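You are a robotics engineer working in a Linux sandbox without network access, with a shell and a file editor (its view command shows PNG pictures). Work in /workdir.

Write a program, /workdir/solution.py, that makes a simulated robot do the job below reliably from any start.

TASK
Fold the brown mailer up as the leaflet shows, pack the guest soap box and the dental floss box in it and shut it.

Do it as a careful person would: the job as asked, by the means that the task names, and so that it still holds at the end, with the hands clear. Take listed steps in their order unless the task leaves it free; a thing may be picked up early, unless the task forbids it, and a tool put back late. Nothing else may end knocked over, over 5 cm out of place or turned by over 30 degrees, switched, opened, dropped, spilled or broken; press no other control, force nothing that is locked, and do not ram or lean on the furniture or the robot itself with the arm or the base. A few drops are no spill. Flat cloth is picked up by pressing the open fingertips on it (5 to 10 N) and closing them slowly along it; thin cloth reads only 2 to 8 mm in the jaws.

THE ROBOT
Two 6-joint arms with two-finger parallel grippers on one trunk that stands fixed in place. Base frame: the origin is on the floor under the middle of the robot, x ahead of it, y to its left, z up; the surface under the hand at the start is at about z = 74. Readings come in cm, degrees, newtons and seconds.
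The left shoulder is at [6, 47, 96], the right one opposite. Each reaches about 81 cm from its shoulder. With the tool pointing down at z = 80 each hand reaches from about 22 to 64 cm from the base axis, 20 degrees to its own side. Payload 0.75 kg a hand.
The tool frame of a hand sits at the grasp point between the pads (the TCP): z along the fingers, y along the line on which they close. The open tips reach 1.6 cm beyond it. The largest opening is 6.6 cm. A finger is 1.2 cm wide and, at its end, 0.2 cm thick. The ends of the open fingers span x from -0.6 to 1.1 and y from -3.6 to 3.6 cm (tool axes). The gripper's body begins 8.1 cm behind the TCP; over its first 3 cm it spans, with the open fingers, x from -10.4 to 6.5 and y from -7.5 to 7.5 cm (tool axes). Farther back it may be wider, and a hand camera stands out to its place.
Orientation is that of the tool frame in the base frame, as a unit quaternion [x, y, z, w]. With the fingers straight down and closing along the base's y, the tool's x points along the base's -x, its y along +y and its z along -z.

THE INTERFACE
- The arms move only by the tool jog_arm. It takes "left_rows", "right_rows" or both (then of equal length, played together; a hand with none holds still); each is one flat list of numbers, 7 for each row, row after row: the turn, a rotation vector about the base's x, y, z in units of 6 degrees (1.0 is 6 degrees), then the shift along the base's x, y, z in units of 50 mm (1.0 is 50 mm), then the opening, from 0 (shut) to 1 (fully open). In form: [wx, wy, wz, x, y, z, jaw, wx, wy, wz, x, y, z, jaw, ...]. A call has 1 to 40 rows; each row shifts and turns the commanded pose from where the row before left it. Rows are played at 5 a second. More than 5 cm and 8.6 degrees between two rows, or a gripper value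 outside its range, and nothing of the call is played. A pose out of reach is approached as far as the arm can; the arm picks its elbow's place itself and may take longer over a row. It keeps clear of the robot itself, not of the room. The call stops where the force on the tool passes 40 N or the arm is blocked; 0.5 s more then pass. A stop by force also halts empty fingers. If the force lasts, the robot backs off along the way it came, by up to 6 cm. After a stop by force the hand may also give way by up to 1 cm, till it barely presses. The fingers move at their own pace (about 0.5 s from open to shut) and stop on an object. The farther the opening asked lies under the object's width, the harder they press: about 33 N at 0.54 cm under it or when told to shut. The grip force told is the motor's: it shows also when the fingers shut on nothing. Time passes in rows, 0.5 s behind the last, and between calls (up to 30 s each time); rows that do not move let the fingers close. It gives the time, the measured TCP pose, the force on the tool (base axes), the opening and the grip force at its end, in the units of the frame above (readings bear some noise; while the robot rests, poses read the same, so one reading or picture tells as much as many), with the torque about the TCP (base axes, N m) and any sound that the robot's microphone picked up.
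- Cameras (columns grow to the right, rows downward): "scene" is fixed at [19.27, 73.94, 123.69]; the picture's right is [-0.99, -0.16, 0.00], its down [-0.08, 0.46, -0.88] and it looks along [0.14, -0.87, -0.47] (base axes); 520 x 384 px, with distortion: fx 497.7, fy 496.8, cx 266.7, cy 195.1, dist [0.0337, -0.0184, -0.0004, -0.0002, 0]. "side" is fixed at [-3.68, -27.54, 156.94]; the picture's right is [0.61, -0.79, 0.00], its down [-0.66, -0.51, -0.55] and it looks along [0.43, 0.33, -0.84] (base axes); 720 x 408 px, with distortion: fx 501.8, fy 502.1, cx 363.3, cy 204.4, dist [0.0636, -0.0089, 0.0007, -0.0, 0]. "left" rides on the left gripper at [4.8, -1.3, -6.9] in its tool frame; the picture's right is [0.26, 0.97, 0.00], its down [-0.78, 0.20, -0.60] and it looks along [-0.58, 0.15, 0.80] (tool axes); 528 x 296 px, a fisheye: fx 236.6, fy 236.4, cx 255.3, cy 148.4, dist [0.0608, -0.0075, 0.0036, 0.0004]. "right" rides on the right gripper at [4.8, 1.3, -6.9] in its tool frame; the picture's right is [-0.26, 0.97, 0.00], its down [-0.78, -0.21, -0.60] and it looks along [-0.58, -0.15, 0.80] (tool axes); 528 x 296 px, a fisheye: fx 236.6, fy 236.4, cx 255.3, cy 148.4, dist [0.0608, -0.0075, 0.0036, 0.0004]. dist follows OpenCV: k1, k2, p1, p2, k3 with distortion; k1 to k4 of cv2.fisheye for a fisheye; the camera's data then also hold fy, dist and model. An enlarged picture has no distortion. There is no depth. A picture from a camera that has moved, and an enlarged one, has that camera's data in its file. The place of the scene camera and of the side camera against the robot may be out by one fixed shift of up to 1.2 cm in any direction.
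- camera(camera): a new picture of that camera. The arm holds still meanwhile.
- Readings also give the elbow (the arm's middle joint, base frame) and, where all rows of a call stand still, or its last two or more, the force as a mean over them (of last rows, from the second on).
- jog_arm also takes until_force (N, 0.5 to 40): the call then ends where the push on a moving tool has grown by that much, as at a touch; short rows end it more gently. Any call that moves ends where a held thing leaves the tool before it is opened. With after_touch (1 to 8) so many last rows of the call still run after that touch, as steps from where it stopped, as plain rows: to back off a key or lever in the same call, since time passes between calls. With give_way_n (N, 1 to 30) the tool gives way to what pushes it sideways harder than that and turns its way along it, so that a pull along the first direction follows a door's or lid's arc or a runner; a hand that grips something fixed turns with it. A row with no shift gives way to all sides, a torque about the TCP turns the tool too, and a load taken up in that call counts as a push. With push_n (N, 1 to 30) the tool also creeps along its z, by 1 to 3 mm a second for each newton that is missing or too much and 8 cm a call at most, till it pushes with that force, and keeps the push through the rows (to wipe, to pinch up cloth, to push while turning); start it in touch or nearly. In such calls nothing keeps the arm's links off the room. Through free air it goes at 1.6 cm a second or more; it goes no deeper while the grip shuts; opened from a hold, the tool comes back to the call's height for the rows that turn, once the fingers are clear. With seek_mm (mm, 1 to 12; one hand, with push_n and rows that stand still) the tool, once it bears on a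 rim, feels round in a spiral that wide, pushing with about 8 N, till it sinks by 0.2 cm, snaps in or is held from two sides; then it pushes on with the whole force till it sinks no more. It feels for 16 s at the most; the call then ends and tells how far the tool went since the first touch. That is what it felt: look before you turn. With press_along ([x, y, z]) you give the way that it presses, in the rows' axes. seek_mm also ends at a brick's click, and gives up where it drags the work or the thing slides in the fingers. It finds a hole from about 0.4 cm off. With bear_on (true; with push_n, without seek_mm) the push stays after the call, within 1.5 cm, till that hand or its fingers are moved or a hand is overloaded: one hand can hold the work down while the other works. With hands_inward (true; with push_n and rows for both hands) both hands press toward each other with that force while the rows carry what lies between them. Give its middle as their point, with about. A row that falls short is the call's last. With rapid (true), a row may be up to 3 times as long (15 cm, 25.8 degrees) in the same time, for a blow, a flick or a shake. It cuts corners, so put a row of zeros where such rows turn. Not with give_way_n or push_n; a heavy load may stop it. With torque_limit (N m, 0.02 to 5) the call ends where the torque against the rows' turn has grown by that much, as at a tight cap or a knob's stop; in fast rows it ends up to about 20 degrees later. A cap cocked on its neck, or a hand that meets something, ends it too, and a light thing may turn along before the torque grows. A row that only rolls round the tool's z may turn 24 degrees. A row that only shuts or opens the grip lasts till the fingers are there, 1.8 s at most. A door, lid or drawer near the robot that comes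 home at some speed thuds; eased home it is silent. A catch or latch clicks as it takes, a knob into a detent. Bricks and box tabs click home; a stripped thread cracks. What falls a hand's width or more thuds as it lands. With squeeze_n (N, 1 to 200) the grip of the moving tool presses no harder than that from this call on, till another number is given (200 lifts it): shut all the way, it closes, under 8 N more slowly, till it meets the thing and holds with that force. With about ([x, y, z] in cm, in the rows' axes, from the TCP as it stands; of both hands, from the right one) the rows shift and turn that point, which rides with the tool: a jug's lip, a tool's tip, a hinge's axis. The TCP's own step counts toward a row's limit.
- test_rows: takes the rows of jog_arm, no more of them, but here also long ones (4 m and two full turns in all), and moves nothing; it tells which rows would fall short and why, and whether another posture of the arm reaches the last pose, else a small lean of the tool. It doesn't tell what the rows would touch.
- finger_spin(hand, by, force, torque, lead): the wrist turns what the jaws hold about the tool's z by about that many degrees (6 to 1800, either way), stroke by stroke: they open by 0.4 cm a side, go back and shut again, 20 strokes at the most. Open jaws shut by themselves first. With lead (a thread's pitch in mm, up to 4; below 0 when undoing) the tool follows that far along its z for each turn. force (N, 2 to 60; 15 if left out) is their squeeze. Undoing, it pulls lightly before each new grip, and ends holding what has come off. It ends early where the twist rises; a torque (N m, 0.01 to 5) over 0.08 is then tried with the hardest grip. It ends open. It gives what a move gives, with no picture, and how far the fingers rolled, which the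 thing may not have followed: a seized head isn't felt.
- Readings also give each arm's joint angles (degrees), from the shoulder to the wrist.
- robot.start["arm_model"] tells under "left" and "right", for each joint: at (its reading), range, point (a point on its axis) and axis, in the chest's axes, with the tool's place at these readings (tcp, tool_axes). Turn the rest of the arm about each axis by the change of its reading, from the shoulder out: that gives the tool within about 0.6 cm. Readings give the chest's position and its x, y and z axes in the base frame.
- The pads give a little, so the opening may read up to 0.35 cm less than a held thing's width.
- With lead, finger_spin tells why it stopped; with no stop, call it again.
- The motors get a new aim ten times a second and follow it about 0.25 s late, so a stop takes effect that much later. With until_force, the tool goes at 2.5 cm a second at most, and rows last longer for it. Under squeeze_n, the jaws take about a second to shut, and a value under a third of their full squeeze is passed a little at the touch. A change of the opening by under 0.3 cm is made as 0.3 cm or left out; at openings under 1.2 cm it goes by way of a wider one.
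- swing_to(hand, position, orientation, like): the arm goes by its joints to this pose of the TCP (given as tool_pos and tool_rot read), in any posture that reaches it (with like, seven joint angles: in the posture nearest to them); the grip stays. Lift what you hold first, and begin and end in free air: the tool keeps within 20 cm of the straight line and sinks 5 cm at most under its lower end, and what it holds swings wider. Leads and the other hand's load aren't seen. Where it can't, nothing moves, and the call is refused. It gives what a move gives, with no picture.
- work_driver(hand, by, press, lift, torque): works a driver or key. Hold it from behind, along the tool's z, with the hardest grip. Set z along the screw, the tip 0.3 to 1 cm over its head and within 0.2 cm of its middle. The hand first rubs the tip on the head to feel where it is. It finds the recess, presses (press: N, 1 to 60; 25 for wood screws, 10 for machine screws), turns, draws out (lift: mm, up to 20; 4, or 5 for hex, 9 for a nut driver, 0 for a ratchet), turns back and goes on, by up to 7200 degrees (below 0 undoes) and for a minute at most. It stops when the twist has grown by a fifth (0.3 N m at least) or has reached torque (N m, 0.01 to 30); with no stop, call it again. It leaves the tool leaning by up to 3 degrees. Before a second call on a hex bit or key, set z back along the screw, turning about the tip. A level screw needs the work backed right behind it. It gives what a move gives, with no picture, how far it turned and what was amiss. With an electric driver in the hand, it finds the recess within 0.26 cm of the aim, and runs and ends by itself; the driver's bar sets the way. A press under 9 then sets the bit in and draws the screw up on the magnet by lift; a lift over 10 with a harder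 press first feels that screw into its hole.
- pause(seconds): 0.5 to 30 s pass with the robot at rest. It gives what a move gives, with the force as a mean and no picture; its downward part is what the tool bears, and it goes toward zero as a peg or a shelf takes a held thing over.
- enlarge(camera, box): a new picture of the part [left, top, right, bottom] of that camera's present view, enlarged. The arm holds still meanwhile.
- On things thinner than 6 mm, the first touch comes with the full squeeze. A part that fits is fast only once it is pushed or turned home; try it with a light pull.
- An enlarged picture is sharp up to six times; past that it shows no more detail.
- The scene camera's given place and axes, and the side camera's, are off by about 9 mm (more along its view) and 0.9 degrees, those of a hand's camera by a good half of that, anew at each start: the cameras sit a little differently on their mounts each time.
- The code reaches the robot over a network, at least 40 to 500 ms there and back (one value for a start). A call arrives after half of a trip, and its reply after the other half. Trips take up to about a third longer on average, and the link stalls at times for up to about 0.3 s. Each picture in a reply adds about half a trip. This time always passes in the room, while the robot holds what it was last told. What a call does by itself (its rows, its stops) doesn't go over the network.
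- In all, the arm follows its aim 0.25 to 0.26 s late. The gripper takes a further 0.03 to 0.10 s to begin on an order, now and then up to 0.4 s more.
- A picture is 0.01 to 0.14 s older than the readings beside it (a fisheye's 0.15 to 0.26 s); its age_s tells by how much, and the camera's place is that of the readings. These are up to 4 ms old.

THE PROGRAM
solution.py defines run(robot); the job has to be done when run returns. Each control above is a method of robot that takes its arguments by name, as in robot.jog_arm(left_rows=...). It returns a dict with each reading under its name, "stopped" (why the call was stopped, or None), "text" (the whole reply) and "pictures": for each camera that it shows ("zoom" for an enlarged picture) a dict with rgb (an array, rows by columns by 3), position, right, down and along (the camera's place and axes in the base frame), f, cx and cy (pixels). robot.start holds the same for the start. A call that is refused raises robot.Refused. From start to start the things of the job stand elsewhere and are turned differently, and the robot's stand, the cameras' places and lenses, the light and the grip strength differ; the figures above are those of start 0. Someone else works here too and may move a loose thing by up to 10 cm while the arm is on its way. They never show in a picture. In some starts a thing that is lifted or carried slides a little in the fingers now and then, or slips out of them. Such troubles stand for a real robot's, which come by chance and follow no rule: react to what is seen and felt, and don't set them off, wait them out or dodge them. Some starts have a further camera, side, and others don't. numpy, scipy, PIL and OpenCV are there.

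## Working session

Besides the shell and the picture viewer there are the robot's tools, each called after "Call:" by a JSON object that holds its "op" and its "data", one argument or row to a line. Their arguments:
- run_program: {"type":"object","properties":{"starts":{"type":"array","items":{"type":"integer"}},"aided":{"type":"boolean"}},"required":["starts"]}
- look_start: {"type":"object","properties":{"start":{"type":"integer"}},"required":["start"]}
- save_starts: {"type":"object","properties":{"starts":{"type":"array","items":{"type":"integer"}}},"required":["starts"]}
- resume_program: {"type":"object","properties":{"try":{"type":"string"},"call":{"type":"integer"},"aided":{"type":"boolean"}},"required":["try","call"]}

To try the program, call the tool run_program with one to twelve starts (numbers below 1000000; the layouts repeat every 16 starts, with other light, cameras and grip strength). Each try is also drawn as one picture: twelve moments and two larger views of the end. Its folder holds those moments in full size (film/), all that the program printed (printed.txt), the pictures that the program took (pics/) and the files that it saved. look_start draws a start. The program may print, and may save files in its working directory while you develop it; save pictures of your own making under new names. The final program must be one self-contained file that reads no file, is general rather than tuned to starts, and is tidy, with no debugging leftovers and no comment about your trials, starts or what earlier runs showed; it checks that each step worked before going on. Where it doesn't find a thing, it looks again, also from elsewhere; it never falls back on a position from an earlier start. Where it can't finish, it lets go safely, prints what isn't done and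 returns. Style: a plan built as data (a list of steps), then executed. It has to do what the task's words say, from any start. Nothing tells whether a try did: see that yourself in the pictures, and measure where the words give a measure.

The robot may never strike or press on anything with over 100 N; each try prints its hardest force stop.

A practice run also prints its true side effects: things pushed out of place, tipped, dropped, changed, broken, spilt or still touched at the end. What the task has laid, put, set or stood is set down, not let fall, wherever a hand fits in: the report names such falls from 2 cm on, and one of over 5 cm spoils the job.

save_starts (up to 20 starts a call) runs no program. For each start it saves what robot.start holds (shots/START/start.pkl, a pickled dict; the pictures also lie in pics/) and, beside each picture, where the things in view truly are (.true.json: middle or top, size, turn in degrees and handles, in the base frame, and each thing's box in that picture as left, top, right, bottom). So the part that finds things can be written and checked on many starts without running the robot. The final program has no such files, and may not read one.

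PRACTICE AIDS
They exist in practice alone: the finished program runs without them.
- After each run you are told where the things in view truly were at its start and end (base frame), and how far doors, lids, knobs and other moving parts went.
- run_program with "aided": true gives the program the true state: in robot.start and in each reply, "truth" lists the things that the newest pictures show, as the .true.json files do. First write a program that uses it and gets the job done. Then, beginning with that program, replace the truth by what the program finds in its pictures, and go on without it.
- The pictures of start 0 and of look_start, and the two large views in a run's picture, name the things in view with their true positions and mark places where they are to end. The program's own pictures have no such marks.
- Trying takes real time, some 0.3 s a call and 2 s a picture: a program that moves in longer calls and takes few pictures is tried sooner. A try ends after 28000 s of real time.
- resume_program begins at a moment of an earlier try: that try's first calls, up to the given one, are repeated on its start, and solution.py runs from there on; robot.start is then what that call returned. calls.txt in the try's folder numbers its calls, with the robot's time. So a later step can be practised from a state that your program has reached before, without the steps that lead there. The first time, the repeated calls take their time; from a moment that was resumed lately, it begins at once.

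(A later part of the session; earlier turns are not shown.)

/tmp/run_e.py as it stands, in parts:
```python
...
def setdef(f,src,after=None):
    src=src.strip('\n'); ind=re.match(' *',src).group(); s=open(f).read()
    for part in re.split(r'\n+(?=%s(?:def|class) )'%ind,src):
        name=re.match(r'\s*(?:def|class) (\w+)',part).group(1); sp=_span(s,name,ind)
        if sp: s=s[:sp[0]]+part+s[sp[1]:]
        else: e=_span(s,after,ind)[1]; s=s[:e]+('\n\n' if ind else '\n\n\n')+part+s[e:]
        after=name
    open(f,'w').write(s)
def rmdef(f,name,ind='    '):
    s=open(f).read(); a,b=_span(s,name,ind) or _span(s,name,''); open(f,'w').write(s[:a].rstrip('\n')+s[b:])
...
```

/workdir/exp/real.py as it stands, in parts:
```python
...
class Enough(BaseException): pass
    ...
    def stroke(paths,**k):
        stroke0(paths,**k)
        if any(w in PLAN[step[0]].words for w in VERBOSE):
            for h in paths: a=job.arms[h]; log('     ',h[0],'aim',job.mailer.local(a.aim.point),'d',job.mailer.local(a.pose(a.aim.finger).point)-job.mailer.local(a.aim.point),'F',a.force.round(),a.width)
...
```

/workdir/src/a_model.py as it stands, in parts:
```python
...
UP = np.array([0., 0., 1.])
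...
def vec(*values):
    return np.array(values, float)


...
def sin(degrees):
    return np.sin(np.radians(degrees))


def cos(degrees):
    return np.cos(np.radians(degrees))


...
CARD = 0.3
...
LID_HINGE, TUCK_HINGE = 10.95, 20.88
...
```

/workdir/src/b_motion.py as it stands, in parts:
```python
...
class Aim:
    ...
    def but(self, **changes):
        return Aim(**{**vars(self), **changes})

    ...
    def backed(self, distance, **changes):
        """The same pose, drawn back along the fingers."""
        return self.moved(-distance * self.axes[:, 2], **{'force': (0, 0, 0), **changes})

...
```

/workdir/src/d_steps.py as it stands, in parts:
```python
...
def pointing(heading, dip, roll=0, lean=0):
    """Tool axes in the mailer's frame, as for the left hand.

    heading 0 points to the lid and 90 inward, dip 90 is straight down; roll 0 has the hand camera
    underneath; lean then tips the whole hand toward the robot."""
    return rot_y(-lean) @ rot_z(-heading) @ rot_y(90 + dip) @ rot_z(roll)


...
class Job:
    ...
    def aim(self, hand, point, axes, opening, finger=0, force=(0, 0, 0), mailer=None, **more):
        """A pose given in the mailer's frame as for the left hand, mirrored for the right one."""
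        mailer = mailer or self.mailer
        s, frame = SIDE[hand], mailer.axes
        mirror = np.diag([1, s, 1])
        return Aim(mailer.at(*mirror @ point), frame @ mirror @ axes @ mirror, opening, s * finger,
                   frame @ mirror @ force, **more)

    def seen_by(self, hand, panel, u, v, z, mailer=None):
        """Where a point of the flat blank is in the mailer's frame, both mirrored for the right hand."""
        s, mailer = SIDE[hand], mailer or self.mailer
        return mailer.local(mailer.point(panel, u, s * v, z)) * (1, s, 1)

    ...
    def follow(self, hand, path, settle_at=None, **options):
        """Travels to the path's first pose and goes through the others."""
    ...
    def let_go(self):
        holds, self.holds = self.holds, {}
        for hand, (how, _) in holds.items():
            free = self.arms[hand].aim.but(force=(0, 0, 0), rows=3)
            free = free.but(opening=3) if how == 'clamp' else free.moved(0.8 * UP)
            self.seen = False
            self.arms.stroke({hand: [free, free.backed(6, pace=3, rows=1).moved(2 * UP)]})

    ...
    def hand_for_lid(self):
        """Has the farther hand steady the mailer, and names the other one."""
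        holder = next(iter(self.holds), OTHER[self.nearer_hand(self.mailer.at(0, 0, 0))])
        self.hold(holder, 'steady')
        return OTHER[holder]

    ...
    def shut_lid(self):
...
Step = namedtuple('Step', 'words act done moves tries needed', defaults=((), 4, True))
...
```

```bash
cd /workdir && export OMP_NUM_THREADS=1 && time python3 sim/dev.py 29 30 "init=back=88,front=88,be=90,fe=90,o=(90,90),t=(90,90),i=(90,90),x=41,w=93,tuck=58" seeds=10 mu_f=1.5; python3 sim/dev.py 29 30 "init=back=88,front=88,be=90,fe=90,o=(90,90),t=(90,90),i=(90,90),x=41,w=93,tuck=58" seeds=6; cat exp/real.py
```

```text
FAILED 30 Bumped('stopped in row 10 (left hand): the force on the tool passed its limit')
1 k1.51 f1.50 c0.60 t0.54 M 43.6 -0.7 8 | front=87 back=91 lid=92 tuck=87 lbe=90 lfe=90 lw=93 lo=90 lt=90 li=90 rbe=90 rfe=90 rw=91 ro=90 rt=90 ri=90 
2 k1.36 f1.50 c0.83 t0.35 M 43.0 -0.1 -9 | front=89 back=91 lid=48 tuck=24 lbe=90 lfe=91 lw=92 lo=90 lt=90 li=90 rbe=90 rfe=90 rw=93 ro=90 rt=90 ri=90 
3 k1.25 f1.50 c0.83 t0.46 M 41.1 -0.2 8 | front=85 back=91 lid=91 tuck=88 lbe=90 lfe=90 lw=90 lo=90 lt=90 li=90 rbe=90 rfe=90 rw=93 ro=90 rt=90 ri=90 
4 k1.77 f1.50 c0.89 t0.35 M 42.3 -0.2 -14 | front=90 back=91 lid=47 tuck=55 lbe=91 lfe=90 lw=93 lo=90 lt=90 li=90 rbe=90 rfe=90 rw=94 ro=90 rt=90 ri=90 
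5 k1.68 f1.50 c0.73 t0.39 M 41.9 -0.2 -11 | front=84 back=84 lid=69 tuck=88 lbe=90 lfe=90 lw=91 lo=90 lt=89 li=90 rbe=90 rfe=90 rw=95 ro=90 rt=90 ri=90 30/STOP/stopped in row 10 (lef
6 k1.52 f1.50 c0.68 t0.41 M 43.1 0.4 -8 | front=87 back=91 lid=91 tuck=88 lbe=90 lfe=90 lw=92 lo=90 lt=90 li=90 rbe=90 rfe=90 rw=94 ro=90 rt=90 ri=90 
7 k1.58 f1.50 c0.82 t0.38 M 42.0 -0.3 11 | front=90 back=90 lid=45 tuck=57 lbe=90 lfe=90 lw=93 lo=90 lt=90 li=90 rbe=90 rfe=90 rw=93 ro=90 rt=90 ri=90 
8 k1.40 f1.50 c0.66 t0.50 M 41.6 -1.7 10 | front=85 back=91 lid=92 tuck=87 lbe=90 lfe=90 lw=91 lo=90 lt=90 li=90 rbe=91 rfe=90 rw=95 ro=90 rt=90 ri=90 
9 k1.72 f1.50 c0.76 t0.50 M 42.9 -0.8 7 | front=85 back=91 lid=92 tuck=87 lbe=90 lfe=90 lw=92 lo=90 lt=90 li=90 rbe=90 rfe=90 rw=93 ro=90 rt=90 ri=90 
10 k1.77 f1.50 c0.84 t0.36 M 41.9 -1.0 9 | front=87 back=90 lid=47 tuck=24 lbe=91 lfe=90 lw=93 lo=90 lt=90 li=90 rbe=90 rfe=91 rw=92 ro=90 rt=90 ri=90 
1 k1.51 f1.09 c0.60 t0.54 M 43.7 -0.7 9 | front=87 back=91 lid=92 tuck=87 lbe=90 lfe=90 lw=93 lo=90 lt=90 li=90 rbe=90 rfe=90 rw=91 ro=90 rt=90 ri=90 
2 k1.36 f0.89 c0.83 t0.35 M 43.3 -0.1 -10 | front=90 back=91 lid=48 tuck=23 lbe=90 lfe=91 lw=92 lo=90 lt=90 li=90 rbe=90 rfe=90 rw=93 ro=90 rt=90 ri=90 
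3 k1.25 f0.87 c0.83 t0.46 M 41.3 -0.3 8 | front=86 back=91 lid=92 tuck=87 lbe=90 lfe=90 lw=90 lo=90 lt=90 li=90 rbe=90 rfe=90 rw=93 ro=90 rt=90 ri=90 
4 k1.77 f0.95 c0.89 t0.35 M 42.6 -0.2 -15 | front=90 back=91 lid=47 tuck=51 lbe=91 lfe=90 lw=93 lo=90 lt=90 li=90 rbe=90 rfe=90 rw=94 ro=90 rt=90 ri=90 
5 k1.68 f1.04 c0.73 t0.39 M 41.7 -0.2 -12 | front=85 back=91 lid=50 tuck=25 lbe=90 lfe=90 lw=91 lo=90 lt=90 li=90 rbe=90 rfe=90 rw=95 ro=90 rt=90 ri=90 
6 k1.52 f0.90 c0.68 t0.41 M 43.3 0.4 -9 | front=88 back=91 lid=51 tuck=27 lbe=90 lfe=90 lw=92 lo=90 lt=90 li=90 rbe=90 rfe=90 rw=94 ro=90 rt=90 ri=90 


# ======== practice harness
import pickle,base64,time,traceback
from scipy.optimize import least_squares
np.set_printoptions(precision=2,suppress=True,linewidth=200)
_log=open('log.txt','w')
def ab(n): return ''.join(w[0] for w in n.split()) if ' ' in n else n
def short(t,ref=None,lim=2.5): return 'M %.1f %.1f %.1f | '%tuple(t[:3])+' '.join('%s=%.0f'%(ab(n),a) for i,(n,a) in enumerate(zip(CREASES,t[3:])) if abs(a-(0 if ref is None else ref[3+i]))>lim)
NAMES={'back wall':'back','front wall':'front','lid':'lid','tuck flap':'tuck',**{f'{s} {a}':f'{s} {b}' for s in SIDE for a,b in(('outer wall','outer'),('wall top','top'),('inner wall','inner'),('back ear','back ear'),('front ear','front ear'),('lid wing','wing'))}}
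CENTRE={n:(lambda m:(m['m10']/m['m00'],m['m01']/m['m00']))(cv2.moments(p['outline'].astype(np.float32))) for n,p in PANELS.items()}
class Spy:
    def __init__(s,robot): s.robot=robot; s.n=0; s.start=robot.start; s.Refused=robot.Refused; s.true=Mailer(0,0,0); s.things={}; s.scene=robot.start.get('pictures',{}).get('scene'); s.t=0; s.fresh=set(); s.note(robot.start); s.shown=s.true.state*0
    def note(s,r):
        t=r.get('truth') or []; s.t=r.get('clock',s.t)
        seen={}
        for x in (t['things'] if isinstance(t,dict) else t):
            n=x['name'].replace('brown mailer ',''); s.things[n]=x
            if n=='brown mailer': s.true.state[:3]=(*x['centre'][:2],wrap(x['yaw']+90))
            if n in NAMES and 'now' in x: s.true[NAMES[n]]=x['now']; s.fresh.add(NAMES[n]); seen[NAMES[n]]=x['centre']
        lost=[c for c in CREASES if c not in seen and any(carried_by(c,n) for n in seen)]
        if lost and r.get('pictures'):
            was=np.array([s.true[c] for c in lost])
            def res(a):
                for c,v in zip(lost,a): s.true[c]=v
                return np.concatenate([s.true.point(n,*CENTRE[n])-c for n,c in seen.items()]+[(a-was)*0.004])
            if np.abs(res(was)).max()>0.35: res(least_squares(res,was).x)
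    def __getattr__(s,name):
        def f(**k):
            r=getattr(s.robot,name)(**k); s.n+=1; s.note(r)
            if r.get('stopped'): log('   STOP call',s.n,r['stopped'])
            if name not in('camera','enlarge'):
                for l in r['text'].split('\n'):
                    if l and not re.match(r'(left|right)(_tool|_wrist|_grip|_joint|_elbow|_mean| joints)|chest|clock|stop',l): log('   TXT call',s.n,l[:200])
            return r
        return f
    def zoom(s,P,half):
        p=s.scene; H,W=p['rgb'].shape[:2]; u,v=View(p).project(P); k=half*p['f']/np.linalg.norm(P-p['position'])
        a=min(k*W/H,W/2); k=a*H/W; u=np.clip(u,a,W-a); v=np.clip(v,k,H-k)
        return s.enlarge(camera='scene',box=[int(u-a),int(v-k),int(u+a),int(v+k)])
    def peek(s,tag,wide=True,views=(),guess=None):
        if not s.things: return
        if wide: s.fresh=set(); s.zoom(s.true.at(0,0,7),14)
        if 'left front ear' not in s.fresh and 40<s.true['front'] and s.true['left inner']<60: s.zoom(s.true.point('left front ear',-9,9),1.5)
        if not {'lid','tuck','left wing'}<=s.fresh and s.true['back']>40: s.zoom(s.true.point('lid',20,7),2.5)
        if s.true['left inner']>60 and s.true['right inner']>60:
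            for n in('tuck','left wing','right wing','lid'):
                if n not in s.fresh: s.zoom((guess or s.true).point(n,*CENTRE[n]),1.5)
                for v in views:
                    a,b=v.project((guess or s.true).point(n,*CENTRE[n]))
                    if n not in s.fresh and 16<a<510 and 10<b<285: s.enlarge(camera=v.hand,box=[int(a-15),int(b-9),int(a+15),int(b+9)])
        m=s.things['brown mailer']
        log('  ',tag,'c%d'%s.n,short(s.true.state,s.shown,LIM),'tilt %s'%m['tilt'] if m['tilt'] else ''); s.shown=np.where(np.abs(s.true.state-s.shown)>LIM,s.true.state,s.shown)
LIM=0.7 if 'fine' in VERBOSE else 2.5
_run=run; _Job=Job; _print=print
def log(*a,**k): _print(*a,file=_log,flush=True,**k)
def print(*a): log('!!',*a); _print(*a)
class Enough(BaseException): pass
def run(robot):
    spy=Spy(robot); job=Job(spy); eyes=job.eyes; record=[]; step=[0,FIRST]; PLAN=make_plan(); tried=Counter()
    if STATE:
        A,J,E,S=pickle.loads(base64.b64decode(STATE))
        for h in SIDE: vars(job.arms[h]).update(A[h]); job.arms[h].read(robot.start); job.arms[h].aim=Aim(**A[h]['aim'])
        vars(job).update(J); job.secured.update(dict.fromkeys(vars(job).pop('clicked',()),1)); vars(eyes).update(E); vars(spy).update(S); job.goods={n:Good(n,*g) for n,g in J.get('goods',{}).items()}
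        job.mailer=Mailer(0,0,0); job.mailer.state=job._m; spy.true.state=spy._t; spy.scene['rgb']=np.zeros(spy._shape,np.uint8); spy.camera(camera='scene')
    else:
        for h in SIDE: job.arms.anchor(h)
    def keep(kind,views,**k): record.append(dict(kind=kind,step=step[0],n=step[1],call=spy.n,views=[(v.picture,v.hand,v.reading) for v in views],true=spy.true.state.copy(),things=dict(spy.things),cal=eyes.calibration.copy(),**k))
    track0,cal0,wait0,spot0,view0,att0=eyes.track,eyes.calibrate,job.arms.wait,eyes.spot,eyes.view,job.attempt
    shown=[job.mailer.state*0]; lastv=[0]
    def view(h): lastv[0]=view0(h); return lastv[0]
    def track(views,guess,*a,**k):
        m,sh=track0(views,guess,*a,**k); keep('track',views,guess=guess.state.copy(),args=(a,k),got=m.state.copy(),fresh=set(spy.fresh))
        err=(m.state-spy.true.state)*np.r_[1,1,1,[c in spy.fresh for c in CREASES]]; spy.fresh=set()
        if sh<0.5 or spy.things and np.any(np.abs(err)>doubts(.5,2,6)): log('      err',short(err,lim=6),'share %.2f'%sh)
        return m,sh
    def spot(hand,name,near=None):
        g=spot0(hand,name,near); keep('spot',[lastv[0]],name=name,near=near); t=spy.things.get(name)
        if not g: log('      spot none',name,near)
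        elif t and ('spot' in VERBOSE or np.abs(g.place[:2]-t['centre'][:2]).max()>.7 or abs(wrap(g.heading-t['yaw'],180))>5): log('      spot',g.place[:2].round(1),'err',(g.place[:2]-t['centre'][:2]).round(1),round(wrap(g.heading-t['yaw'],180)))
        return g
    def calibrate(views,guess,*a,**k):
        out=cal0(views,guess,*a,**k); keep('cal',views,guess=guess.state.copy()); log('   cal',out[0].state[:3],'err',out[0].state[:3]-spy.true.state[:3],'share %.2f'%out[1]); return out
    stroke0=job.arms.stroke
    def stroke(paths,**k):
        stroke0(paths,**k)
        if any(w in PLAN[step[0]].words for w in VERBOSE):
            for h in paths: a=job.arms[h]; log('     ',h[0],'aim',job.mailer.local(a.aim.point),'d',job.mailer.local(a.pose(a.aim.finger).point)-job.mailer.local(a.aim.point),'F',a.force.round(),a.width)
    job.arms.stroke=stroke
    def wait(t):
        wait0(t)
        if t>=1 and any(w in PLAN[step[0]].words for w in VERBOSE): spy.peek('wait')
        spy.fresh=set()
    def attempt(st):
        i=step[0]=[p.words for p in PLAN].index(st.words); tried[i]+=1
        if i>LAST or tried[i]>MOST: raise Enough()
        att0(st); step[1]+=1; m=job.mailer.state
        log('#%d [%d] %s t%.0f c%d'%(step[1],i,st.words.replace('the ',''),spy.t,spy.n),short(m,shown[0],3.5),*[g.place[:2].round(1) for n,g in job.goods.items() if n in st.words],'' if st.done[0](job,*st.done[1:]) else 'UNDONE'); shown[0]=np.where(np.abs(m-shown[0])>3.5,m,shown[0])
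        pickle.dump(({h:vars(a)|{'aim':vars(a.aim)} for h,a in job.arms.arms.items()},{k:v for k,v in vars(job).items() if k not in('arms','eyes','mailer','robot','attempt')}|{'_m':job.mailer.state,'goods':{n:(g.place,g.heading) for n,g in job.goods.items()}},dict(calibration=eyes.calibration),dict(n=spy.n,scene={**spy.scene,'rgb':None},_shape=spy.scene['rgb'].shape,_t=spy.true.state)),open('state%d.pkl'%step[1],'wb'))
    eyes.track,eyes.calibrate,job.arms.wait,eyes.spot,eyes.view,job.attempt=track,calibrate,wait,spot,view,attempt
    try:
        log('LEFT',[s.words for s in work(job,PLAN)][:2]); job.let_go()
    except Enough: pass
    except Exception: log(*[l for l in traceback.format_exc().split('\n') if '^^' not in l and '~~' not in l][-6:],sep='\n')
    pickle.dump(record,open('views.pkl','wb'))

def slow_follow(self, hand, path, settle_at=None, **options):
    self.travel({hand: path})
    if settle_at is not None:
        if settle_at: self.arms.stroke({hand: path[1:settle_at + 1]})
        self.arms.settle(hand)
    rest = path[(settle_at or 0) + 1:]
    if len(rest)<5: return self.arms.stroke({hand: rest}, **options) if rest else None
    for a in rest:
        self.arms.stroke({hand: [a]}, **options); self.arms.robot.peek('x')
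        if 'cam' in VERBOSE: self.arms.robot.camera(camera=hand)
if 'slow' in VERBOSE: Job.follow=slow_follow
real	0m39.912s
user	1m11.806s
sys	0m0.214s
```

```bash
cd /workdir && export OMP_NUM_THREADS=1 && python3 sim/dev.py 30 30 "init=back=88,front=88,be=90,fe=90,o=(90,90),t=(90,90),i=(90,90),x=41,y=1.5,w=93,tuck=58,lid=37" seed=7 mu_f=1.5 tr=1,0,99,3 | cut -c1-200 | tail -42; grep -n "K\b\|stiff\|yield\|creep" sim/lsim.py | cut -c1-260 | head
```

```text
8.2 (1.70 19.18 16.08) (-4.80 18.07 15.98) M 39.9 1.2 -2 |  
8.8 (1.70 19.18 16.08) (-4.80 18.07 15.98) M 39.9 1.2 -2 |  
9.4 (1.70 19.18 16.08) (-4.80 18.07 15.98) M 39.9 1.2 -2 |  
10.0 (1.70 19.18 16.08) (-4.80 18.07 15.98) M 39.9 1.2 -2 |  
10.6 (1.70 19.18 16.08) (-4.80 18.07 15.98) M 39.9 1.2 -2 |  
11.8 (1.70 19.18 16.08) (-4.80 18.07 15.98) M 39.9 1.2 -2 |  
12.4 (1.66 19.06 16.08) (-4.84 17.93 15.98) M 39.9 1.3 -2 |  
13.0 (1.66 19.06 16.08) (-4.84 17.93 15.98) M 39.9 1.3 -2 |  
14.2 (1.66 19.06 16.07) (-4.84 17.93 15.98) M 39.9 1.3 -2 |  
14.8 (1.66 19.06 16.07) (-4.84 17.93 15.98) M 39.9 1.3 -2 |  
15.4 (0.00 13.84 16.47) (-5.40 13.53 17.10) M 39.9 1.3 -2 |  
16.0 (0.51 5.27 17.10) (-4.67 5.48 18.75) M 39.9 1.3 -2 |  
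16.6 (2.71 2.24 17.26) (-2.50 2.22 18.85) M 39.9 1.3 -2 |  
17.2 (2.79 2.06 16.48) (-2.42 2.04 18.06) M 39.9 1.3 -2 |  
17.8 (1.60 0.50 13.31) (-3.60 0.51 14.94) M 39.9 1.3 -2 |  
18.4 (1.47 0.34 13.12) (-3.72 0.36 14.75) M 39.9 1.3 -2 |  
19.0 (1.06 -0.12 11.38) (-3.98 -0.16 12.80) M 39.9 1.3 -2 | lid=44 tuck=67 
19.6 (1.03 -0.12 11.62) (-3.55 -0.16 11.55) M 40.0 1.3 -3 | lid=49 tuck=85 
20.2 (-0.23 0.36 10.95) (-3.91 -0.19 9.79) M 41.2 1.3 -10 | lid=58 tuck=94 
20.8 (-1.22 0.39 10.20) (-4.51 -0.22 8.39) M 41.6 1.2 -12 | lid=67 tuck=90 
21.4 (-1.40 0.36 10.12) (-4.62 -0.24 8.18) M 41.7 1.2 -13 | lid=68 tuck=89 
22.0 (-1.45 0.34 10.29) (-4.66 -0.28 8.34) M 41.7 1.2 -13 | lid=68 tuck=88 
22.6 (-1.49 0.30 10.32) (-4.70 -0.33 8.39) M 41.7 1.2 -13 | lid=67 tuck=87 
23.2 (-1.39 0.23 10.52) (-4.61 -0.40 8.59) M 41.7 1.2 -13 | lid=66 tuck=87 
23.8 (-1.81 0.15 10.31) (-4.86 -0.47 8.00) M 41.7 1.2 -13 | lid=70 tuck=85 
24.4 (-2.30 0.09 9.69) (-5.11 -0.55 7.02) M 41.7 1.1 -13 | lid=75 tuck=83 
25.0 (-2.48 0.01 9.31) (-5.29 -0.62 6.62) M 41.7 1.1 -13 | lid=77 tuck=80 
25.6 (-2.84 -0.16 8.81) (-5.71 -0.66 6.14) M 41.7 1.1 -13 | lid=80 tuck=74 
26.2 (-2.86 -0.40 8.86) (-5.75 -0.93 6.17) M 41.7 1.1 -13 | lid=76 tuck=79 
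26.8 (-2.86 -0.43 8.85) (-5.74 -0.97 6.18) M 41.7 1.1 -13 | lid=76 tuck=79 
27.4 (-2.87 -0.72 9.26) (-6.66 -1.44 6.96) M 41.7 1.1 -13 | lid=71 tuck=67 
28.0 (-2.68 -1.32 9.81) (-7.42 -2.21 8.43) M 41.7 1.1 -13 | back=91 lid=65 
28.6 (-3.16 -1.44 8.67) (-7.98 -2.33 7.64) M 41.7 1.1 -13 | back=91 lid=73 
29.2 (-3.42 -1.51 7.47) (-8.23 -2.34 6.42) M 41.7 1.1 -13 | back=91 lid=81 
30.4 (-3.50 -1.53 6.91) (-8.35 -2.37 5.86) M 41.7 1.1 -13 | back=91 lid=85 
31.0 (-3.52 -1.53 6.80) (-8.37 -2.33 5.75) M 41.7 1.1 -13 | back=91 lid=86 tuck=52 
31.6 (-3.53 -1.54 6.79) (-8.38 -2.33 5.74) M 41.7 1.1 -13 | back=91 lid=86 tuck=52 
32.2 (-3.88 -1.00 10.71) (-8.69 -1.83 9.61) M 41.7 1.2 -13 | back=91 lid=62 
32.8 (-5.13 0.90 15.44) (-9.96 0.19 14.40) M 41.4 1.3 -11 | back=90 lid=46 
33.4 (-5.17 0.97 15.46) (-10.01 0.26 14.42) M 41.4 1.3 -11 | back=90 lid=46 
34.0 (-5.11 1.06 15.46) (-9.95 0.31 14.42) M 41.3 1.2 -12 | back=90 lid=46 
34.6 (-5.11 1.06 15.46) (-9.95 0.31 14.42) M 41.3 1.2 -12 | back=90 lid=46 
23:        s.K=np.array([84,270,210,90,150,30.]); FR=np.array([0.25,2.0,1.55,0.1,0.2,0.06]); s.play=np.array([0.03,0.34,0.05,0.12,0.1,0.1])*U(0.7,1.3)
25:            z=-sg; fr=FR*U(0.85,1.15); D=s.K*0.07; A=[0.3,0.4,0.3,0.05,0.08,0.02]; col=(60,60,64) if sg>0 else (75,60,60)
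34:            act+=''.join(f'<position joint="{h}{i}" kp="{s.K[i]}"/>' for i in range(6))+f'<position joint="{h}f0" kp="24000" forcerange="-66 66"/>'
49:            return f'<body name="{n}"><joint name="{n}" pos="{S(p["pivot"])}" axis="{S(p["axis"],1)}" range="{np.radians(-10 if n=="lid" else -90)} {np.radians(149 if n in WALLS_ or "ear" in n else 160)}" stiffness="{k}" damping="{k*0.03}" frictionloss="{k*
63:        s.hj=np.array([m.joint(n).id for n in CREASES]); s.k0=m.jnt_stiffness[s.hj].copy()
86:        st['most']=np.maximum(st.get('most',0),np.abs(q)); m.jnt_stiffness[s.hj]=s.k0*np.interp(st['most'],(0.25,0.5,0.9),(3.2,1.5,1))
91:            if h in s.latched: s.m.qpos_spring[s.ha[i]]=np.pi/2; s.m.jnt_stiffness[s.hj[i]]=s.k0[i]*20
```

```bash
cd /workdir && export OMP_NUM_THREADS=1 && tools/e <<'EOF'
rmdef(D,'lower_lid')
setdef(D,'''    def tuck_in(self):
        """Bends the tuck flap under with one fingertip, pinches it against the lid and leads it behind the front wall."""
        hand = self.hand_for_lid()

        def at(lid, tuck, gap=0.0, push=0.0, **more):
            shape = self.mailer.but({'lid': lid, 'tuck': tuck})
            lean = shape['back'] + lid - 90
            return self.aim(hand, self.seen_by(hand, 'tuck', TUCK_HINGE + 3.8, 3.5, 0, shape), pointing(90, 38, 0, lean - 34),
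                            (3.8 * sin(tuck) + CARD / 2) / cos(34) + gap, -1, push * vec(sin(lean), 0, -cos(lean)),
                            **{'pace': 0.7, **more})

        lid, tuck = self.mailer['lid'], self.mailer['tuck']
        path = [at(lid, tuck - 25, 1.5).backed(4), at(lid, tuck - 18, 1.5, pace=1.5)]
        path += [at(lid + part * (15 - lid), tuck + part * (112 - tuck), 0.8 * (1 - part), 4.5 * part)
                 for part in np.linspace(0, 1, 6)]
        self.follow(hand, path + [at(15, 112, rows=3)] + [at(angle, 112) for angle in (25, 35, 45, 53)], 1)
        self.arms.stroke({hand: [at(angle, 112, push=1.5) for angle in (55, 62, 69, 76)]})
        free = at(76, 112, 1.5, rows=3)
        self.arms.stroke({hand: [free, free.backed(7, pace=2)]})
        self.mailer['lid'], self.mailer['tuck'] = 76, 99
''',after='hand_for_lid')
setdef(D,'''    def shut_lid(self):
        hand = self.hand_for_lid()

        def at(lid, press=0.0, **more):
            point = self.seen_by(hand, 'lid', TUCK_HINGE - 2, 0, -0.2, self.mailer.but({'lid': lid}))
            return self.aim(hand, point, pointing(90, 40), 0, force=-press * UP, **{'pace': 0.6, **more})

        lid = self.mailer['lid']
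        self.follow(hand, [at(lid - 15).backed(4), at(lid - 8, pace=1.5), at(90, 4), at(94, 14, rows=5), at(94, 14, rows=5),
                           at(82), at(75).backed(6, pace=2)], 1)
        self.mailer['lid'] = self.mailer['tuck'] = 90
        self.let_go()
''')
sub(D,'''Step('lower the lid', (Job.lower_lid,), (Job.is_folded, 28, 'lid'), ['lid']),''','''Step('tuck the flap in', (Job.tuck_in,), (Job.is_folded, 63, 'lid'), ['lid', 'tuck'], 5),''')
EOF
I="init=back=88,front=88,be=90,fe=90,o=(90,90),t=(90,90),i=(90,90),x=41,w=93,tuck=58"
python3 sim/dev.py 29 29 "$I,lid=8" seeds=10 mu_f=1.5; python3 sim/dev.py 29 30 "$I,lid=8,y=1.5" seed=7 mu_f=1.5 tr=1,14,99,3 | cut -c1-200 | tail -42
```

```text
1 k1.51 f1.50 c0.60 t0.54 M 42.6 -1.0 -0 | front=85 back=90 lid=88 tuck=91 lbe=90 lfe=90 lw=93 lo=90 lt=91 li=89 rbe=90 rfe=90 rw=91 ro=90 rt=90 ri=90 29/right/LIMIT5
2 k1.36 f1.50 c0.83 t0.35 M 42.2 0.4 1 | front=85 back=85 lid=41 tuck=64 lbe=90 lfe=90 lw=93 lo=90 lt=90 li=90 rbe=90 rfe=90 rw=93 ro=90 rt=91 ri=90 29/left/LIMIT5
3 k1.25 f1.50 c0.83 t0.46 M 40.4 -0.3 2 | front=86 back=88 lid=89 tuck=89 lbe=90 lfe=90 lw=90 lo=90 lt=91 li=89 rbe=90 rfe=90 rw=93 ro=90 rt=90 ri=90 29/right/LIMIT5
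4 k1.77 f1.50 c0.89 t0.35 M 41.4 0.4 -6 | front=85 back=90 lid=40 tuck=63 lbe=91 lfe=90 lw=93 lo=90 lt=90 li=90 rbe=90 rfe=90 rw=94 ro=90 rt=91 ri=90 29/left/LIMIT5
5 k1.68 f1.50 c0.73 t0.39 M 40.7 -0.2 3 | front=85 back=88 lid=80 tuck=93 lbe=90 lfe=90 lw=91 lo=90 lt=91 li=90 rbe=90 rfe=90 rw=95 ro=90 rt=90 ri=90 29/right/LIMIT5
6 k1.52 f1.50 c0.68 t0.41 M 42.0 0.6 0 | front=85 back=88 lid=87 tuck=90 lbe=90 lfe=90 lw=92 lo=90 lt=90 li=90 rbe=90 rfe=90 rw=94 ro=90 rt=91 ri=89 29/left/LIMIT5
7 k1.58 f1.50 c0.82 t0.38 M 41.6 -0.4 8 | front=90 back=90 lid=44 tuck=60 lbe=90 lfe=90 lw=93 lo=90 lt=91 li=90 rbe=90 rfe=90 rw=93 ro=90 rt=90 ri=90 29/right/LIMIT5
8 k1.40 f1.50 c0.66 t0.50 M 40.4 -1.8 0 | front=86 back=88 lid=90 tuck=89 lbe=90 lfe=90 lw=91 lo=90 lt=91 li=89 rbe=91 rfe=90 rw=95 ro=90 rt=90 ri=90 29/right/LIMIT5
9 k1.72 f1.50 c0.76 t0.50 M 41.5 -0.9 -3 | front=85 back=86 lid=89 tuck=87 lbe=90 lfe=90 lw=92 lo=90 lt=91 li=90 rbe=90 rfe=90 rw=93 ro=90 rt=90 ri=90 29/right/LIMIT5
10 k1.77 f1.50 c0.84 t0.36 M 41.4 -1.6 3 | front=84 back=87 lid=73 tuck=94 lbe=90 lfe=90 lw=93 lo=90 lt=91 li=90 rbe=90 rfe=91 rw=92 ro=90 rt=90 ri=90 29/right/LIMIT5
18.2 (5.61 3.40 16.08) (1.42 3.38 18.20) M 39.9 1.3 -2 |  
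18.8 (5.61 3.30 16.28) (1.42 3.31 18.42) M 39.9 1.3 -2 |  
19.4 (5.84 3.36 16.43) (1.63 3.36 18.52) M 39.9 1.3 -2 |  
20.0 (5.90 3.35 16.41) (1.59 3.35 18.53) M 39.9 1.3 -2 |  
20.6 (5.31 3.45 14.97) (0.69 3.43 17.20) M 39.9 1.3 -2 | tuck=73 
21.2 (4.97 3.48 13.82) (0.26 3.44 15.92) M 39.9 1.3 -2 | lid=10 tuck=88 
21.8 (4.86 3.45 13.47) (0.34 3.43 15.28) M 39.9 1.3 -2 | lid=10 tuck=97 
22.4 (4.71 3.44 12.76) (0.51 3.42 14.30) M 39.9 1.3 -2 | lid=12 tuck=110 
23.0 (4.43 3.44 12.08) (0.22 3.40 13.58) M 39.9 1.3 -2 | lid=16 tuck=117 
23.6 (3.46 3.41 12.31) (-0.94 3.37 13.02) M 39.9 1.3 -2 | lid=23 tuck=113 
24.2 (2.34 3.41 11.63) (-2.13 3.34 11.58) M 40.0 1.3 -2 | lid=34 tuck=114 
24.8 (1.43 3.41 10.93) (-2.97 3.30 10.06) M 40.1 1.3 -3 | lid=46 tuck=114 
25.4 (0.86 3.41 10.36) (-3.45 3.25 9.00) M 40.1 1.3 -3 | lid=54 tuck=113 
26.0 (0.73 3.41 10.24) (-3.50 3.24 8.75) M 40.1 1.3 -3 | lid=55 tuck=114 
26.6 (0.31 3.45 9.50) (-3.89 2.61 7.98) M 40.2 1.3 -4 | lid=65 tuck=108 
27.2 (-0.18 3.54 8.15) (-4.30 1.72 7.42) M 40.2 1.3 -4 | lid=80 tuck=96 
27.8 (-0.21 3.55 7.99) (-4.32 1.66 7.34) M 40.2 1.3 -4 | lid=81 tuck=94 
28.4 (0.27 3.91 7.77) (-5.03 1.43 6.96) M 40.3 1.3 -4 | front=85 lid=83 tuck=90 
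29.0 (-1.07 7.65 9.14) (-6.38 5.14 8.30) M 40.3 1.3 -4 | front=85 lid=82 tuck=91 
29.6 (-2.20 10.04 10.56) (-7.54 7.65 9.60) M 40.3 1.3 -4 | front=85 lid=82 tuck=91 
30.2 (-2.42 9.70 11.60) (-8.53 7.67 10.13) M 40.3 1.3 -4 | front=85 lid=82 tuck=91 
30.8 (-2.68 10.10 15.33) (-8.80 9.66 12.90) M 40.3 1.3 -4 | front=85 lid=81 tuck=91 
31.4 (-1.91 13.25 16.03) (-8.39 12.72 14.90) M 40.3 1.3 -4 | front=85 lid=81 tuck=91 
32.0 (0.13 18.68 15.71) (-6.33 17.36 15.59) M 40.3 1.3 -4 | front=85 lid=81 tuck=91 
32.6 (0.33 19.25 15.64) (-6.11 17.83 15.58) M 40.3 1.3 -4 | front=85 lid=81 tuck=91 
33.8 (-1.98 11.32 14.30) (-2.37 11.28 14.31) M 40.3 1.3 -4 | front=85 lid=81 tuck=91 
34.4 (-0.79 3.00 13.00) (-0.52 3.00 13.00) M 40.3 1.3 -4 | front=85 lid=81 tuck=91 
35.0 (-0.59 2.81 12.65) (-0.33 2.81 12.65) M 40.3 1.3 -4 | front=85 lid=81 tuck=91 
35.6 (-0.83 0.53 9.99) (-0.57 0.54 9.99) M 40.3 1.3 -4 | front=85 lid=81 tuck=91 
36.2 (-1.01 -0.06 9.53) (-0.75 -0.05 9.53) M 40.3 1.3 -4 | front=85 lid=81 tuck=91 
36.8 (-1.39 -0.10 9.57) (-1.13 -0.10 9.57) M 40.3 1.3 -4 | front=85 lid=81 tuck=92 
38.0 (-1.08 0.03 9.67) (-0.82 0.04 9.67) M 40.3 1.3 -4 | front=85 lid=81 tuck=92 
38.6 (-1.23 0.16 8.62) (-0.97 0.17 8.61) M 40.3 1.3 -4 | front=85 lid=81 tuck=92 
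39.2 (-1.47 0.19 7.54) (-1.21 0.20 7.54) M 40.3 1.3 -4 | front=85 lid=86 tuck=89 
39.8 (-2.02 0.19 6.19) (-1.76 0.19 6.19) M 40.3 1.3 -4 | front=85 back=90 lid=93 tuck=86 
40.4 (-2.08 0.19 6.14) (-1.82 0.19 6.14) M 40.3 1.3 -4 | front=85 back=90 lid=92 tuck=86 
41.6 (-2.19 0.30 6.69) (-1.93 0.30 6.69) M 40.3 1.4 -4 | front=85 back=91 lid=92 tuck=87 
42.2 (-1.55 2.09 10.34) (-1.29 2.09 10.34) M 40.3 1.4 -4 | front=85 back=91 lid=92 tuck=87 
42.8 (-1.27 4.69 12.97) (-1.01 4.70 12.97) M 40.3 1.4 -4 | front=85 back=91 lid=92 tuck=87 
43.4 (-1.29 4.70 12.96) (-1.03 4.70 12.96) M 40.3 1.4 -4 | front=86 back=91 lid=92 tuck=87 
44.0 (-1.38 4.95 12.96) (-1.11 4.95 12.96) M 40.2 1.1 -5 | back=91 lid=92 tuck=87 
44.6 (-1.38 4.95 12.96) (-1.11 4.95 12.96) M 40.2 1.1 -5 | back=91 lid=92 tuck=87 
```

```bash
cd /workdir && export OMP_NUM_THREADS=1 && tools/e <<'EOF'
sub(D,"pointing(90, 38, 0, lean - 34),","pointing(90, 40, 180, lean - 34),")
sub(D,"/ cos(34) + gap, -1, push","/ cos(34) + gap, 1, push")
sub(D,"point, pointing(90, 40), 0, force=-press","point, pointing(90, 40, 180, 20), 0, force=-press")
EOF
I="init=back=88,front=88,be=90,fe=90,o=(90,90),t=(90,90),i=(90,90),x=41,w=93,tuck=58"
python3 sim/dev.py 29 29 "$I,lid=8" seeds=10 mu_f=1.5 | sed 's/lbe.*ri=[0-9]*//'; python3 sim/dev.py 29 29 "$I,lid=8" seed=4 mu_f=1.5 tr=1,19,29,2 | cut -c1-200 | tail -42
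```

```text
FAILED 29 Bumped('stopped in row 1 (right hand): the force on the tool passed its limit')
FAILED 29 Bumped('stopped in row 1 (right hand): the force on the tool passed its limit')
FAILED 29 Bumped('stopped in row 2 (right hand): the force on the tool passed its limit')
1 k1.51 f1.50 c0.60 t0.54 M 43.0 -0.7 1 | front=91 back=85 lid=72 tuck=106  29/STOP/stopped in row 1 (righ
2 k1.36 f1.50 c0.83 t0.35 M 42.8 0.1 -4 | front=85 back=87 lid=72 tuck=94  
3 k1.25 f1.50 c0.83 t0.46 M 41.1 0.1 4 | front=91 back=85 lid=73 tuck=104  29/STOP/stopped in row 1 (righ
4 k1.77 f1.50 c0.89 t0.35 M 42.0 0.1 -9 | front=84 back=88 lid=72 tuck=95  
5 k1.68 f1.50 c0.73 t0.39 M 41.1 -0.1 6 | front=85 back=85 lid=75 tuck=92  
6 k1.52 f1.50 c0.68 t0.41 M 42.6 0.3 -2 | front=85 back=87 lid=69 tuck=94  
7 k1.58 f1.50 c0.82 t0.38 M 42.4 0.0 12 | front=91 back=91 lid=42 tuck=61  
8 k1.40 f1.50 c0.66 t0.50 M 40.8 -1.5 1 | front=91 back=85 lid=71 tuck=112  29/STOP/stopped in row 1 (righ
9 k1.72 f1.50 c0.76 t0.50 M 42.6 -0.5 2 | front=86 back=85 lid=72 tuck=93  29/STOP/stopped in row 2 (righ
10 k1.77 f1.50 c0.84 t0.36 M 41.7 -1.3 5 | front=85 back=85 lid=76 tuck=92  
29 tuck the flap in t=35 M 42.0 0.1 -9 | front=84 back=88 lid=72 tuck=95 lbe=91 lfe=90 lw=93 lo=90 lt=90 li=90 rbe=90 rfe=90 rw=94 ro=90 rt=91 ri=90
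     max  tuck=115 |     R outer/Rf 7N@12; R top/Rf 20N@12; Lf/tuck 8N@25; Lf/lid 5N@29; front/Lf 26N@32
19.0 (0.40 12.20 16.99) (2.47 9.53 19.67) M 40.8 0.3 -3 |  
19.4 (0.58 11.22 17.66) (3.52 8.84 19.73) M 40.8 0.3 -3 |  
19.8 (0.84 10.10 18.39) (4.45 8.08 19.64) M 40.8 0.3 -3 |  
20.2 (1.34 9.13 19.14) (5.36 7.59 19.45) M 40.8 0.3 -3 |  
20.6 (1.98 8.13 19.87) (6.12 7.13 19.19) M 40.8 0.3 -3 |  
21.0 (2.86 7.06 20.59) (6.84 6.66 18.96) M 40.8 0.3 -3 |  
21.4 (3.38 6.52 20.79) (7.17 6.46 18.71) M 40.8 0.3 -3 |  
22.2 (2.72 5.19 19.55) (6.74 5.13 17.30) M 40.8 0.3 -3 |  
22.6 (1.72 3.48 18.31) (5.88 3.42 16.01) M 40.8 0.3 -3 |  
23.0 (1.73 3.44 18.28) (5.89 3.39 15.99) M 40.8 0.3 -3 |  
23.4 (1.73 3.41 18.78) (5.89 3.33 16.47) M 40.8 0.3 -3 |  
23.8 (1.79 3.38 19.02) (5.94 3.29 16.71) M 40.8 0.3 -3 |  
24.2 (1.82 3.37 19.00) (5.98 3.30 16.69) M 40.8 0.3 -3 |  
24.6 (1.92 3.35 18.86) (6.07 3.32 16.55) M 40.8 0.3 -3 |  
25.0 (1.87 3.36 18.80) (6.11 3.34 16.43) M 40.8 0.3 -3 |  
25.4 (1.23 3.51 17.52) (5.62 3.52 15.04) M 40.8 0.3 -3 |  
25.8 (0.74 3.50 16.79) (5.33 3.50 14.38) M 40.8 0.3 -3 | tuck=73 
26.2 (0.18 3.49 15.98) (4.83 3.45 13.74) M 40.8 0.3 -3 | lid=12 tuck=83 
26.6 (-0.06 3.48 15.15) (4.50 3.45 13.14) M 40.8 0.3 -3 | lid=14 tuck=94 
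27.0 (-0.12 3.46 14.26) (4.21 3.47 12.50) M 40.8 0.3 -3 | lid=16 tuck=107 
27.4 (-0.20 3.44 13.64) (4.00 3.44 12.09) M 40.8 0.3 -3 | lid=18 tuck=115 
27.8 (-0.30 3.41 13.60) (3.91 3.41 12.09) M 40.8 0.3 -3 | lid=19 tuck=115 
28.2 (-0.38 3.39 13.71) (3.90 3.39 12.42) M 40.8 0.3 -3 | lid=19 tuck=113 
28.6 (-1.97 3.36 12.58) (2.43 3.50 11.80) M 41.1 0.3 -5 | lid=30 tuck=108 
29.0 (-2.80 3.33 11.70) (1.66 3.56 11.41) M 41.3 0.2 -6 | lid=38 tuck=106 
```

```bash
cd /workdir && export OMP_NUM_THREADS=1 && tools/e <<'EOF'
setdef(D,'''    def tuck_in(self):
        """Pinches the tuck flap under the lid, a fingertip on each, and leads it behind the front wall."""
        hand = self.hand_for_lid()

        def at(lid, tuck, push=0.0, above=0.0, **more):
            shape = self.mailer.but({'lid': lid, 'tuck': tuck, 'back': 85 if push else self.mailer['back']})
            lean = shape['back'] + lid - 90
            down = vec(sin(lean), 0, -cos(lean))
            point = self.seen_by(hand, 'lid', TUCK_HINGE - 2.9, 4.5, -0.1, shape) - above * down
            return self.aim(hand, point, pointing(90, 33, 180, lean + tuck / 2 - 90), 5.8 * cos(tuck / 2) + 0.45, -1,
                            push * down, **{'pace': 0.7, **more})

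        lid, tuck = self.mailer['lid'], self.mailer['tuck']
        tipped = max(lid + 7, 22)
        path = [at(lid - 10, tuck, above=0.9).backed(5), at(lid - 10, tuck, above=0.9, pace=1.5), at(tipped, tuck, above=0.9)]
        path += [at(tipped + part * (22 - tipped), tuck + part * (112 - tuck), 5 * part, rows=2) for part in np.linspace(0, 1, 5)]
        self.follow(hand, path + [at(22, 112, 5, rows=2)] + [at(angle, 112, 1.5) for angle in (32, 44, 56)], 1)
        free = at(72, 60, 1, rows=5)
        self.arms.stroke({hand: [at(64, 112, 1.5), at(72, 112, 1.5), free, at(85, 40, 1)]})
        self.arms.stroke({hand: [at(70, 40), at(65, 40).backed(7, pace=2)]})
        self.mailer['lid'], self.mailer['tuck'] = 83, 93
''')
sub(D,"(Job.is_folded, 63, 'lid')","(Job.is_folded, 66, 'lid')")
EOF
I="init=back=88,front=88,be=90,fe=90,o=(90,90),t=(90,90),i=(90,90),x=41,w=93,tuck=58"
python3 sim/dev.py 29 29 "$I,lid=8" seeds=10 mu_f=1.5 | sed 's/lbe.*ri=[0-9]*//'; python3 sim/dev.py 29 29 "$I,lid=8" seed=4 mu_f=1.5 tr=1,23,39,2 | cut -c1-200 | tail -42
```

```text
1 k1.51 f1.50 c0.60 t0.54 M 42.7 -1.1 0 | front=85 back=90 lid=78 tuck=96  
2 k1.36 f1.50 c0.83 t0.35 M 42.1 0.4 -1 | front=85 back=90 lid=78 tuck=96  
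3 k1.25 f1.50 c0.83 t0.46 M 40.6 -0.3 3 | front=85 back=89 lid=78 tuck=95  
4 k1.77 f1.50 c0.89 t0.35 M 41.4 0.3 -6 | front=85 back=91 lid=70 tuck=99  
5 k1.68 f1.50 c0.73 t0.39 M 40.4 -0.2 2 | front=85 back=89 lid=79 tuck=95  
6 k1.52 f1.50 c0.68 t0.41 M 42.3 0.5 -2 | front=85 back=90 lid=80 tuck=95  
7 k1.58 f1.50 c0.82 t0.38 M 40.5 -0.4 2 | front=85 back=88 lid=79 tuck=94  
8 k1.40 f1.50 c0.66 t0.50 M 40.7 -1.8 2 | front=85 back=90 lid=84 tuck=93  
9 k1.72 f1.50 c0.76 t0.50 M 41.5 -0.9 -3 | front=85 back=90 lid=80 tuck=95  
10 k1.77 f1.50 c0.84 t0.36 M 41.2 -1.4 3 | front=84 back=88 lid=71 tuck=95  
29 tuck the flap in t=36 M 41.4 0.3 -6 | front=85 back=91 lid=70 tuck=99 lbe=91 lfe=90 lw=93 lo=90 lt=90 li=90 rbe=90 rfe=90 rw=94 ro=90 rt=91 ri=90
     max  tuck=117 |     R outer/Rf 3N@12; R top/Rf 18N@12; Lf/lid 11N@26; Lf/tuck 8N@26
23.2 (5.15 6.17 19.02) (7.45 6.09 14.06) M 40.8 0.3 -3 |  
23.6 (3.92 4.29 18.53) (6.21 4.23 13.57) M 40.8 0.3 -3 |  
24.4 (3.80 4.33 18.77) (6.11 4.25 13.82) M 40.8 0.3 -3 |  
24.8 (3.89 4.46 18.83) (6.21 4.40 13.88) M 40.8 0.3 -3 |  
25.2 (3.68 4.55 18.67) (6.15 4.49 13.79) M 40.8 0.3 -3 |  
25.6 (1.86 4.64 18.08) (5.05 4.61 13.64) M 40.8 0.3 -3 |  
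26.0 (0.13 4.67 17.46) (3.98 4.62 13.56) M 40.8 0.3 -3 | lid=11 
26.4 (-0.84 4.71 16.85) (3.47 4.62 13.48) M 40.7 0.3 -2 | lid=15 
26.8 (-0.44 4.65 16.35) (3.76 4.53 13.12) M 40.7 0.3 -2 | lid=13 tuck=71 
27.2 (0.32 4.62 15.69) (4.37 4.52 12.86) M 40.7 0.3 -2 | tuck=89 
27.6 (0.39 4.60 15.19) (4.33 4.50 13.04) M 40.7 0.3 -2 | tuck=98 
28.0 (0.46 4.59 14.49) (4.16 4.48 12.96) M 40.7 0.3 -2 | lid=11 tuck=110 
28.4 (0.72 4.57 14.25) (4.28 4.51 13.11) M 40.7 0.3 -3 | lid=12 tuck=116 
28.8 (0.57 4.55 14.07) (4.17 4.49 13.09) M 40.7 0.3 -3 | lid=14 tuck=117 
29.2 (-0.72 4.53 13.26) (2.99 4.47 12.92) M 40.7 0.3 -3 | lid=24 tuck=116 
29.6 (-2.15 4.50 12.11) (1.61 4.61 12.29) M 41.1 0.3 -5 | lid=35 tuck=111 
30.0 (-2.98 4.48 10.94) (0.74 4.61 11.64) M 41.2 0.3 -6 | lid=44 tuck=110 
30.4 (-3.58 4.45 9.85) (0.05 4.60 10.97) M 41.3 0.3 -6 | lid=52 tuck=109 
30.8 (-3.61 4.45 9.79) (0.01 4.60 10.92) M 41.3 0.3 -6 | lid=53 tuck=109 
31.2 (-3.89 4.44 9.27) (-0.34 4.61 10.60) M 41.3 0.3 -6 | lid=56 tuck=108 
31.6 (-4.30 4.42 7.87) (-0.98 4.60 9.69) M 41.4 0.2 -7 | lid=65 tuck=108 
32.0 (-5.30 4.41 7.02) (-1.43 4.74 9.13) M 41.7 0.2 -8 | front=85 lid=70 tuck=96 
32.4 (-6.11 4.33 7.53) (-1.25 4.74 9.12) M 41.7 0.2 -8 | front=85 lid=70 tuck=96 
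32.8 (-6.77 4.31 8.32) (-1.22 4.75 9.14) M 41.6 0.2 -8 | front=85 lid=70 tuck=96 
33.2 (-6.76 4.22 8.05) (-0.97 4.76 9.06) M 41.6 0.2 -8 | front=85 back=86 lid=72 tuck=94 
33.6 (-6.67 4.17 7.80) (-0.91 4.75 9.03) M 41.6 0.2 -8 | front=85 back=86 lid=73 tuck=93 
34.4 (-7.33 4.32 8.46) (-1.44 4.75 8.82) M 41.5 0.2 -7 | front=85 lid=70 tuck=99 
34.8 (-7.76 6.12 10.34) (-1.87 6.36 10.14) M 41.4 0.3 -6 | front=85 lid=70 tuck=99 
35.2 (-7.53 9.13 12.70) (-1.65 9.38 12.21) M 41.4 0.3 -6 | front=85 lid=70 tuck=99 
35.6 (-7.36 10.07 13.44) (-1.49 10.39 12.90) M 41.4 0.3 -6 | front=85 lid=70 tuck=99 
```

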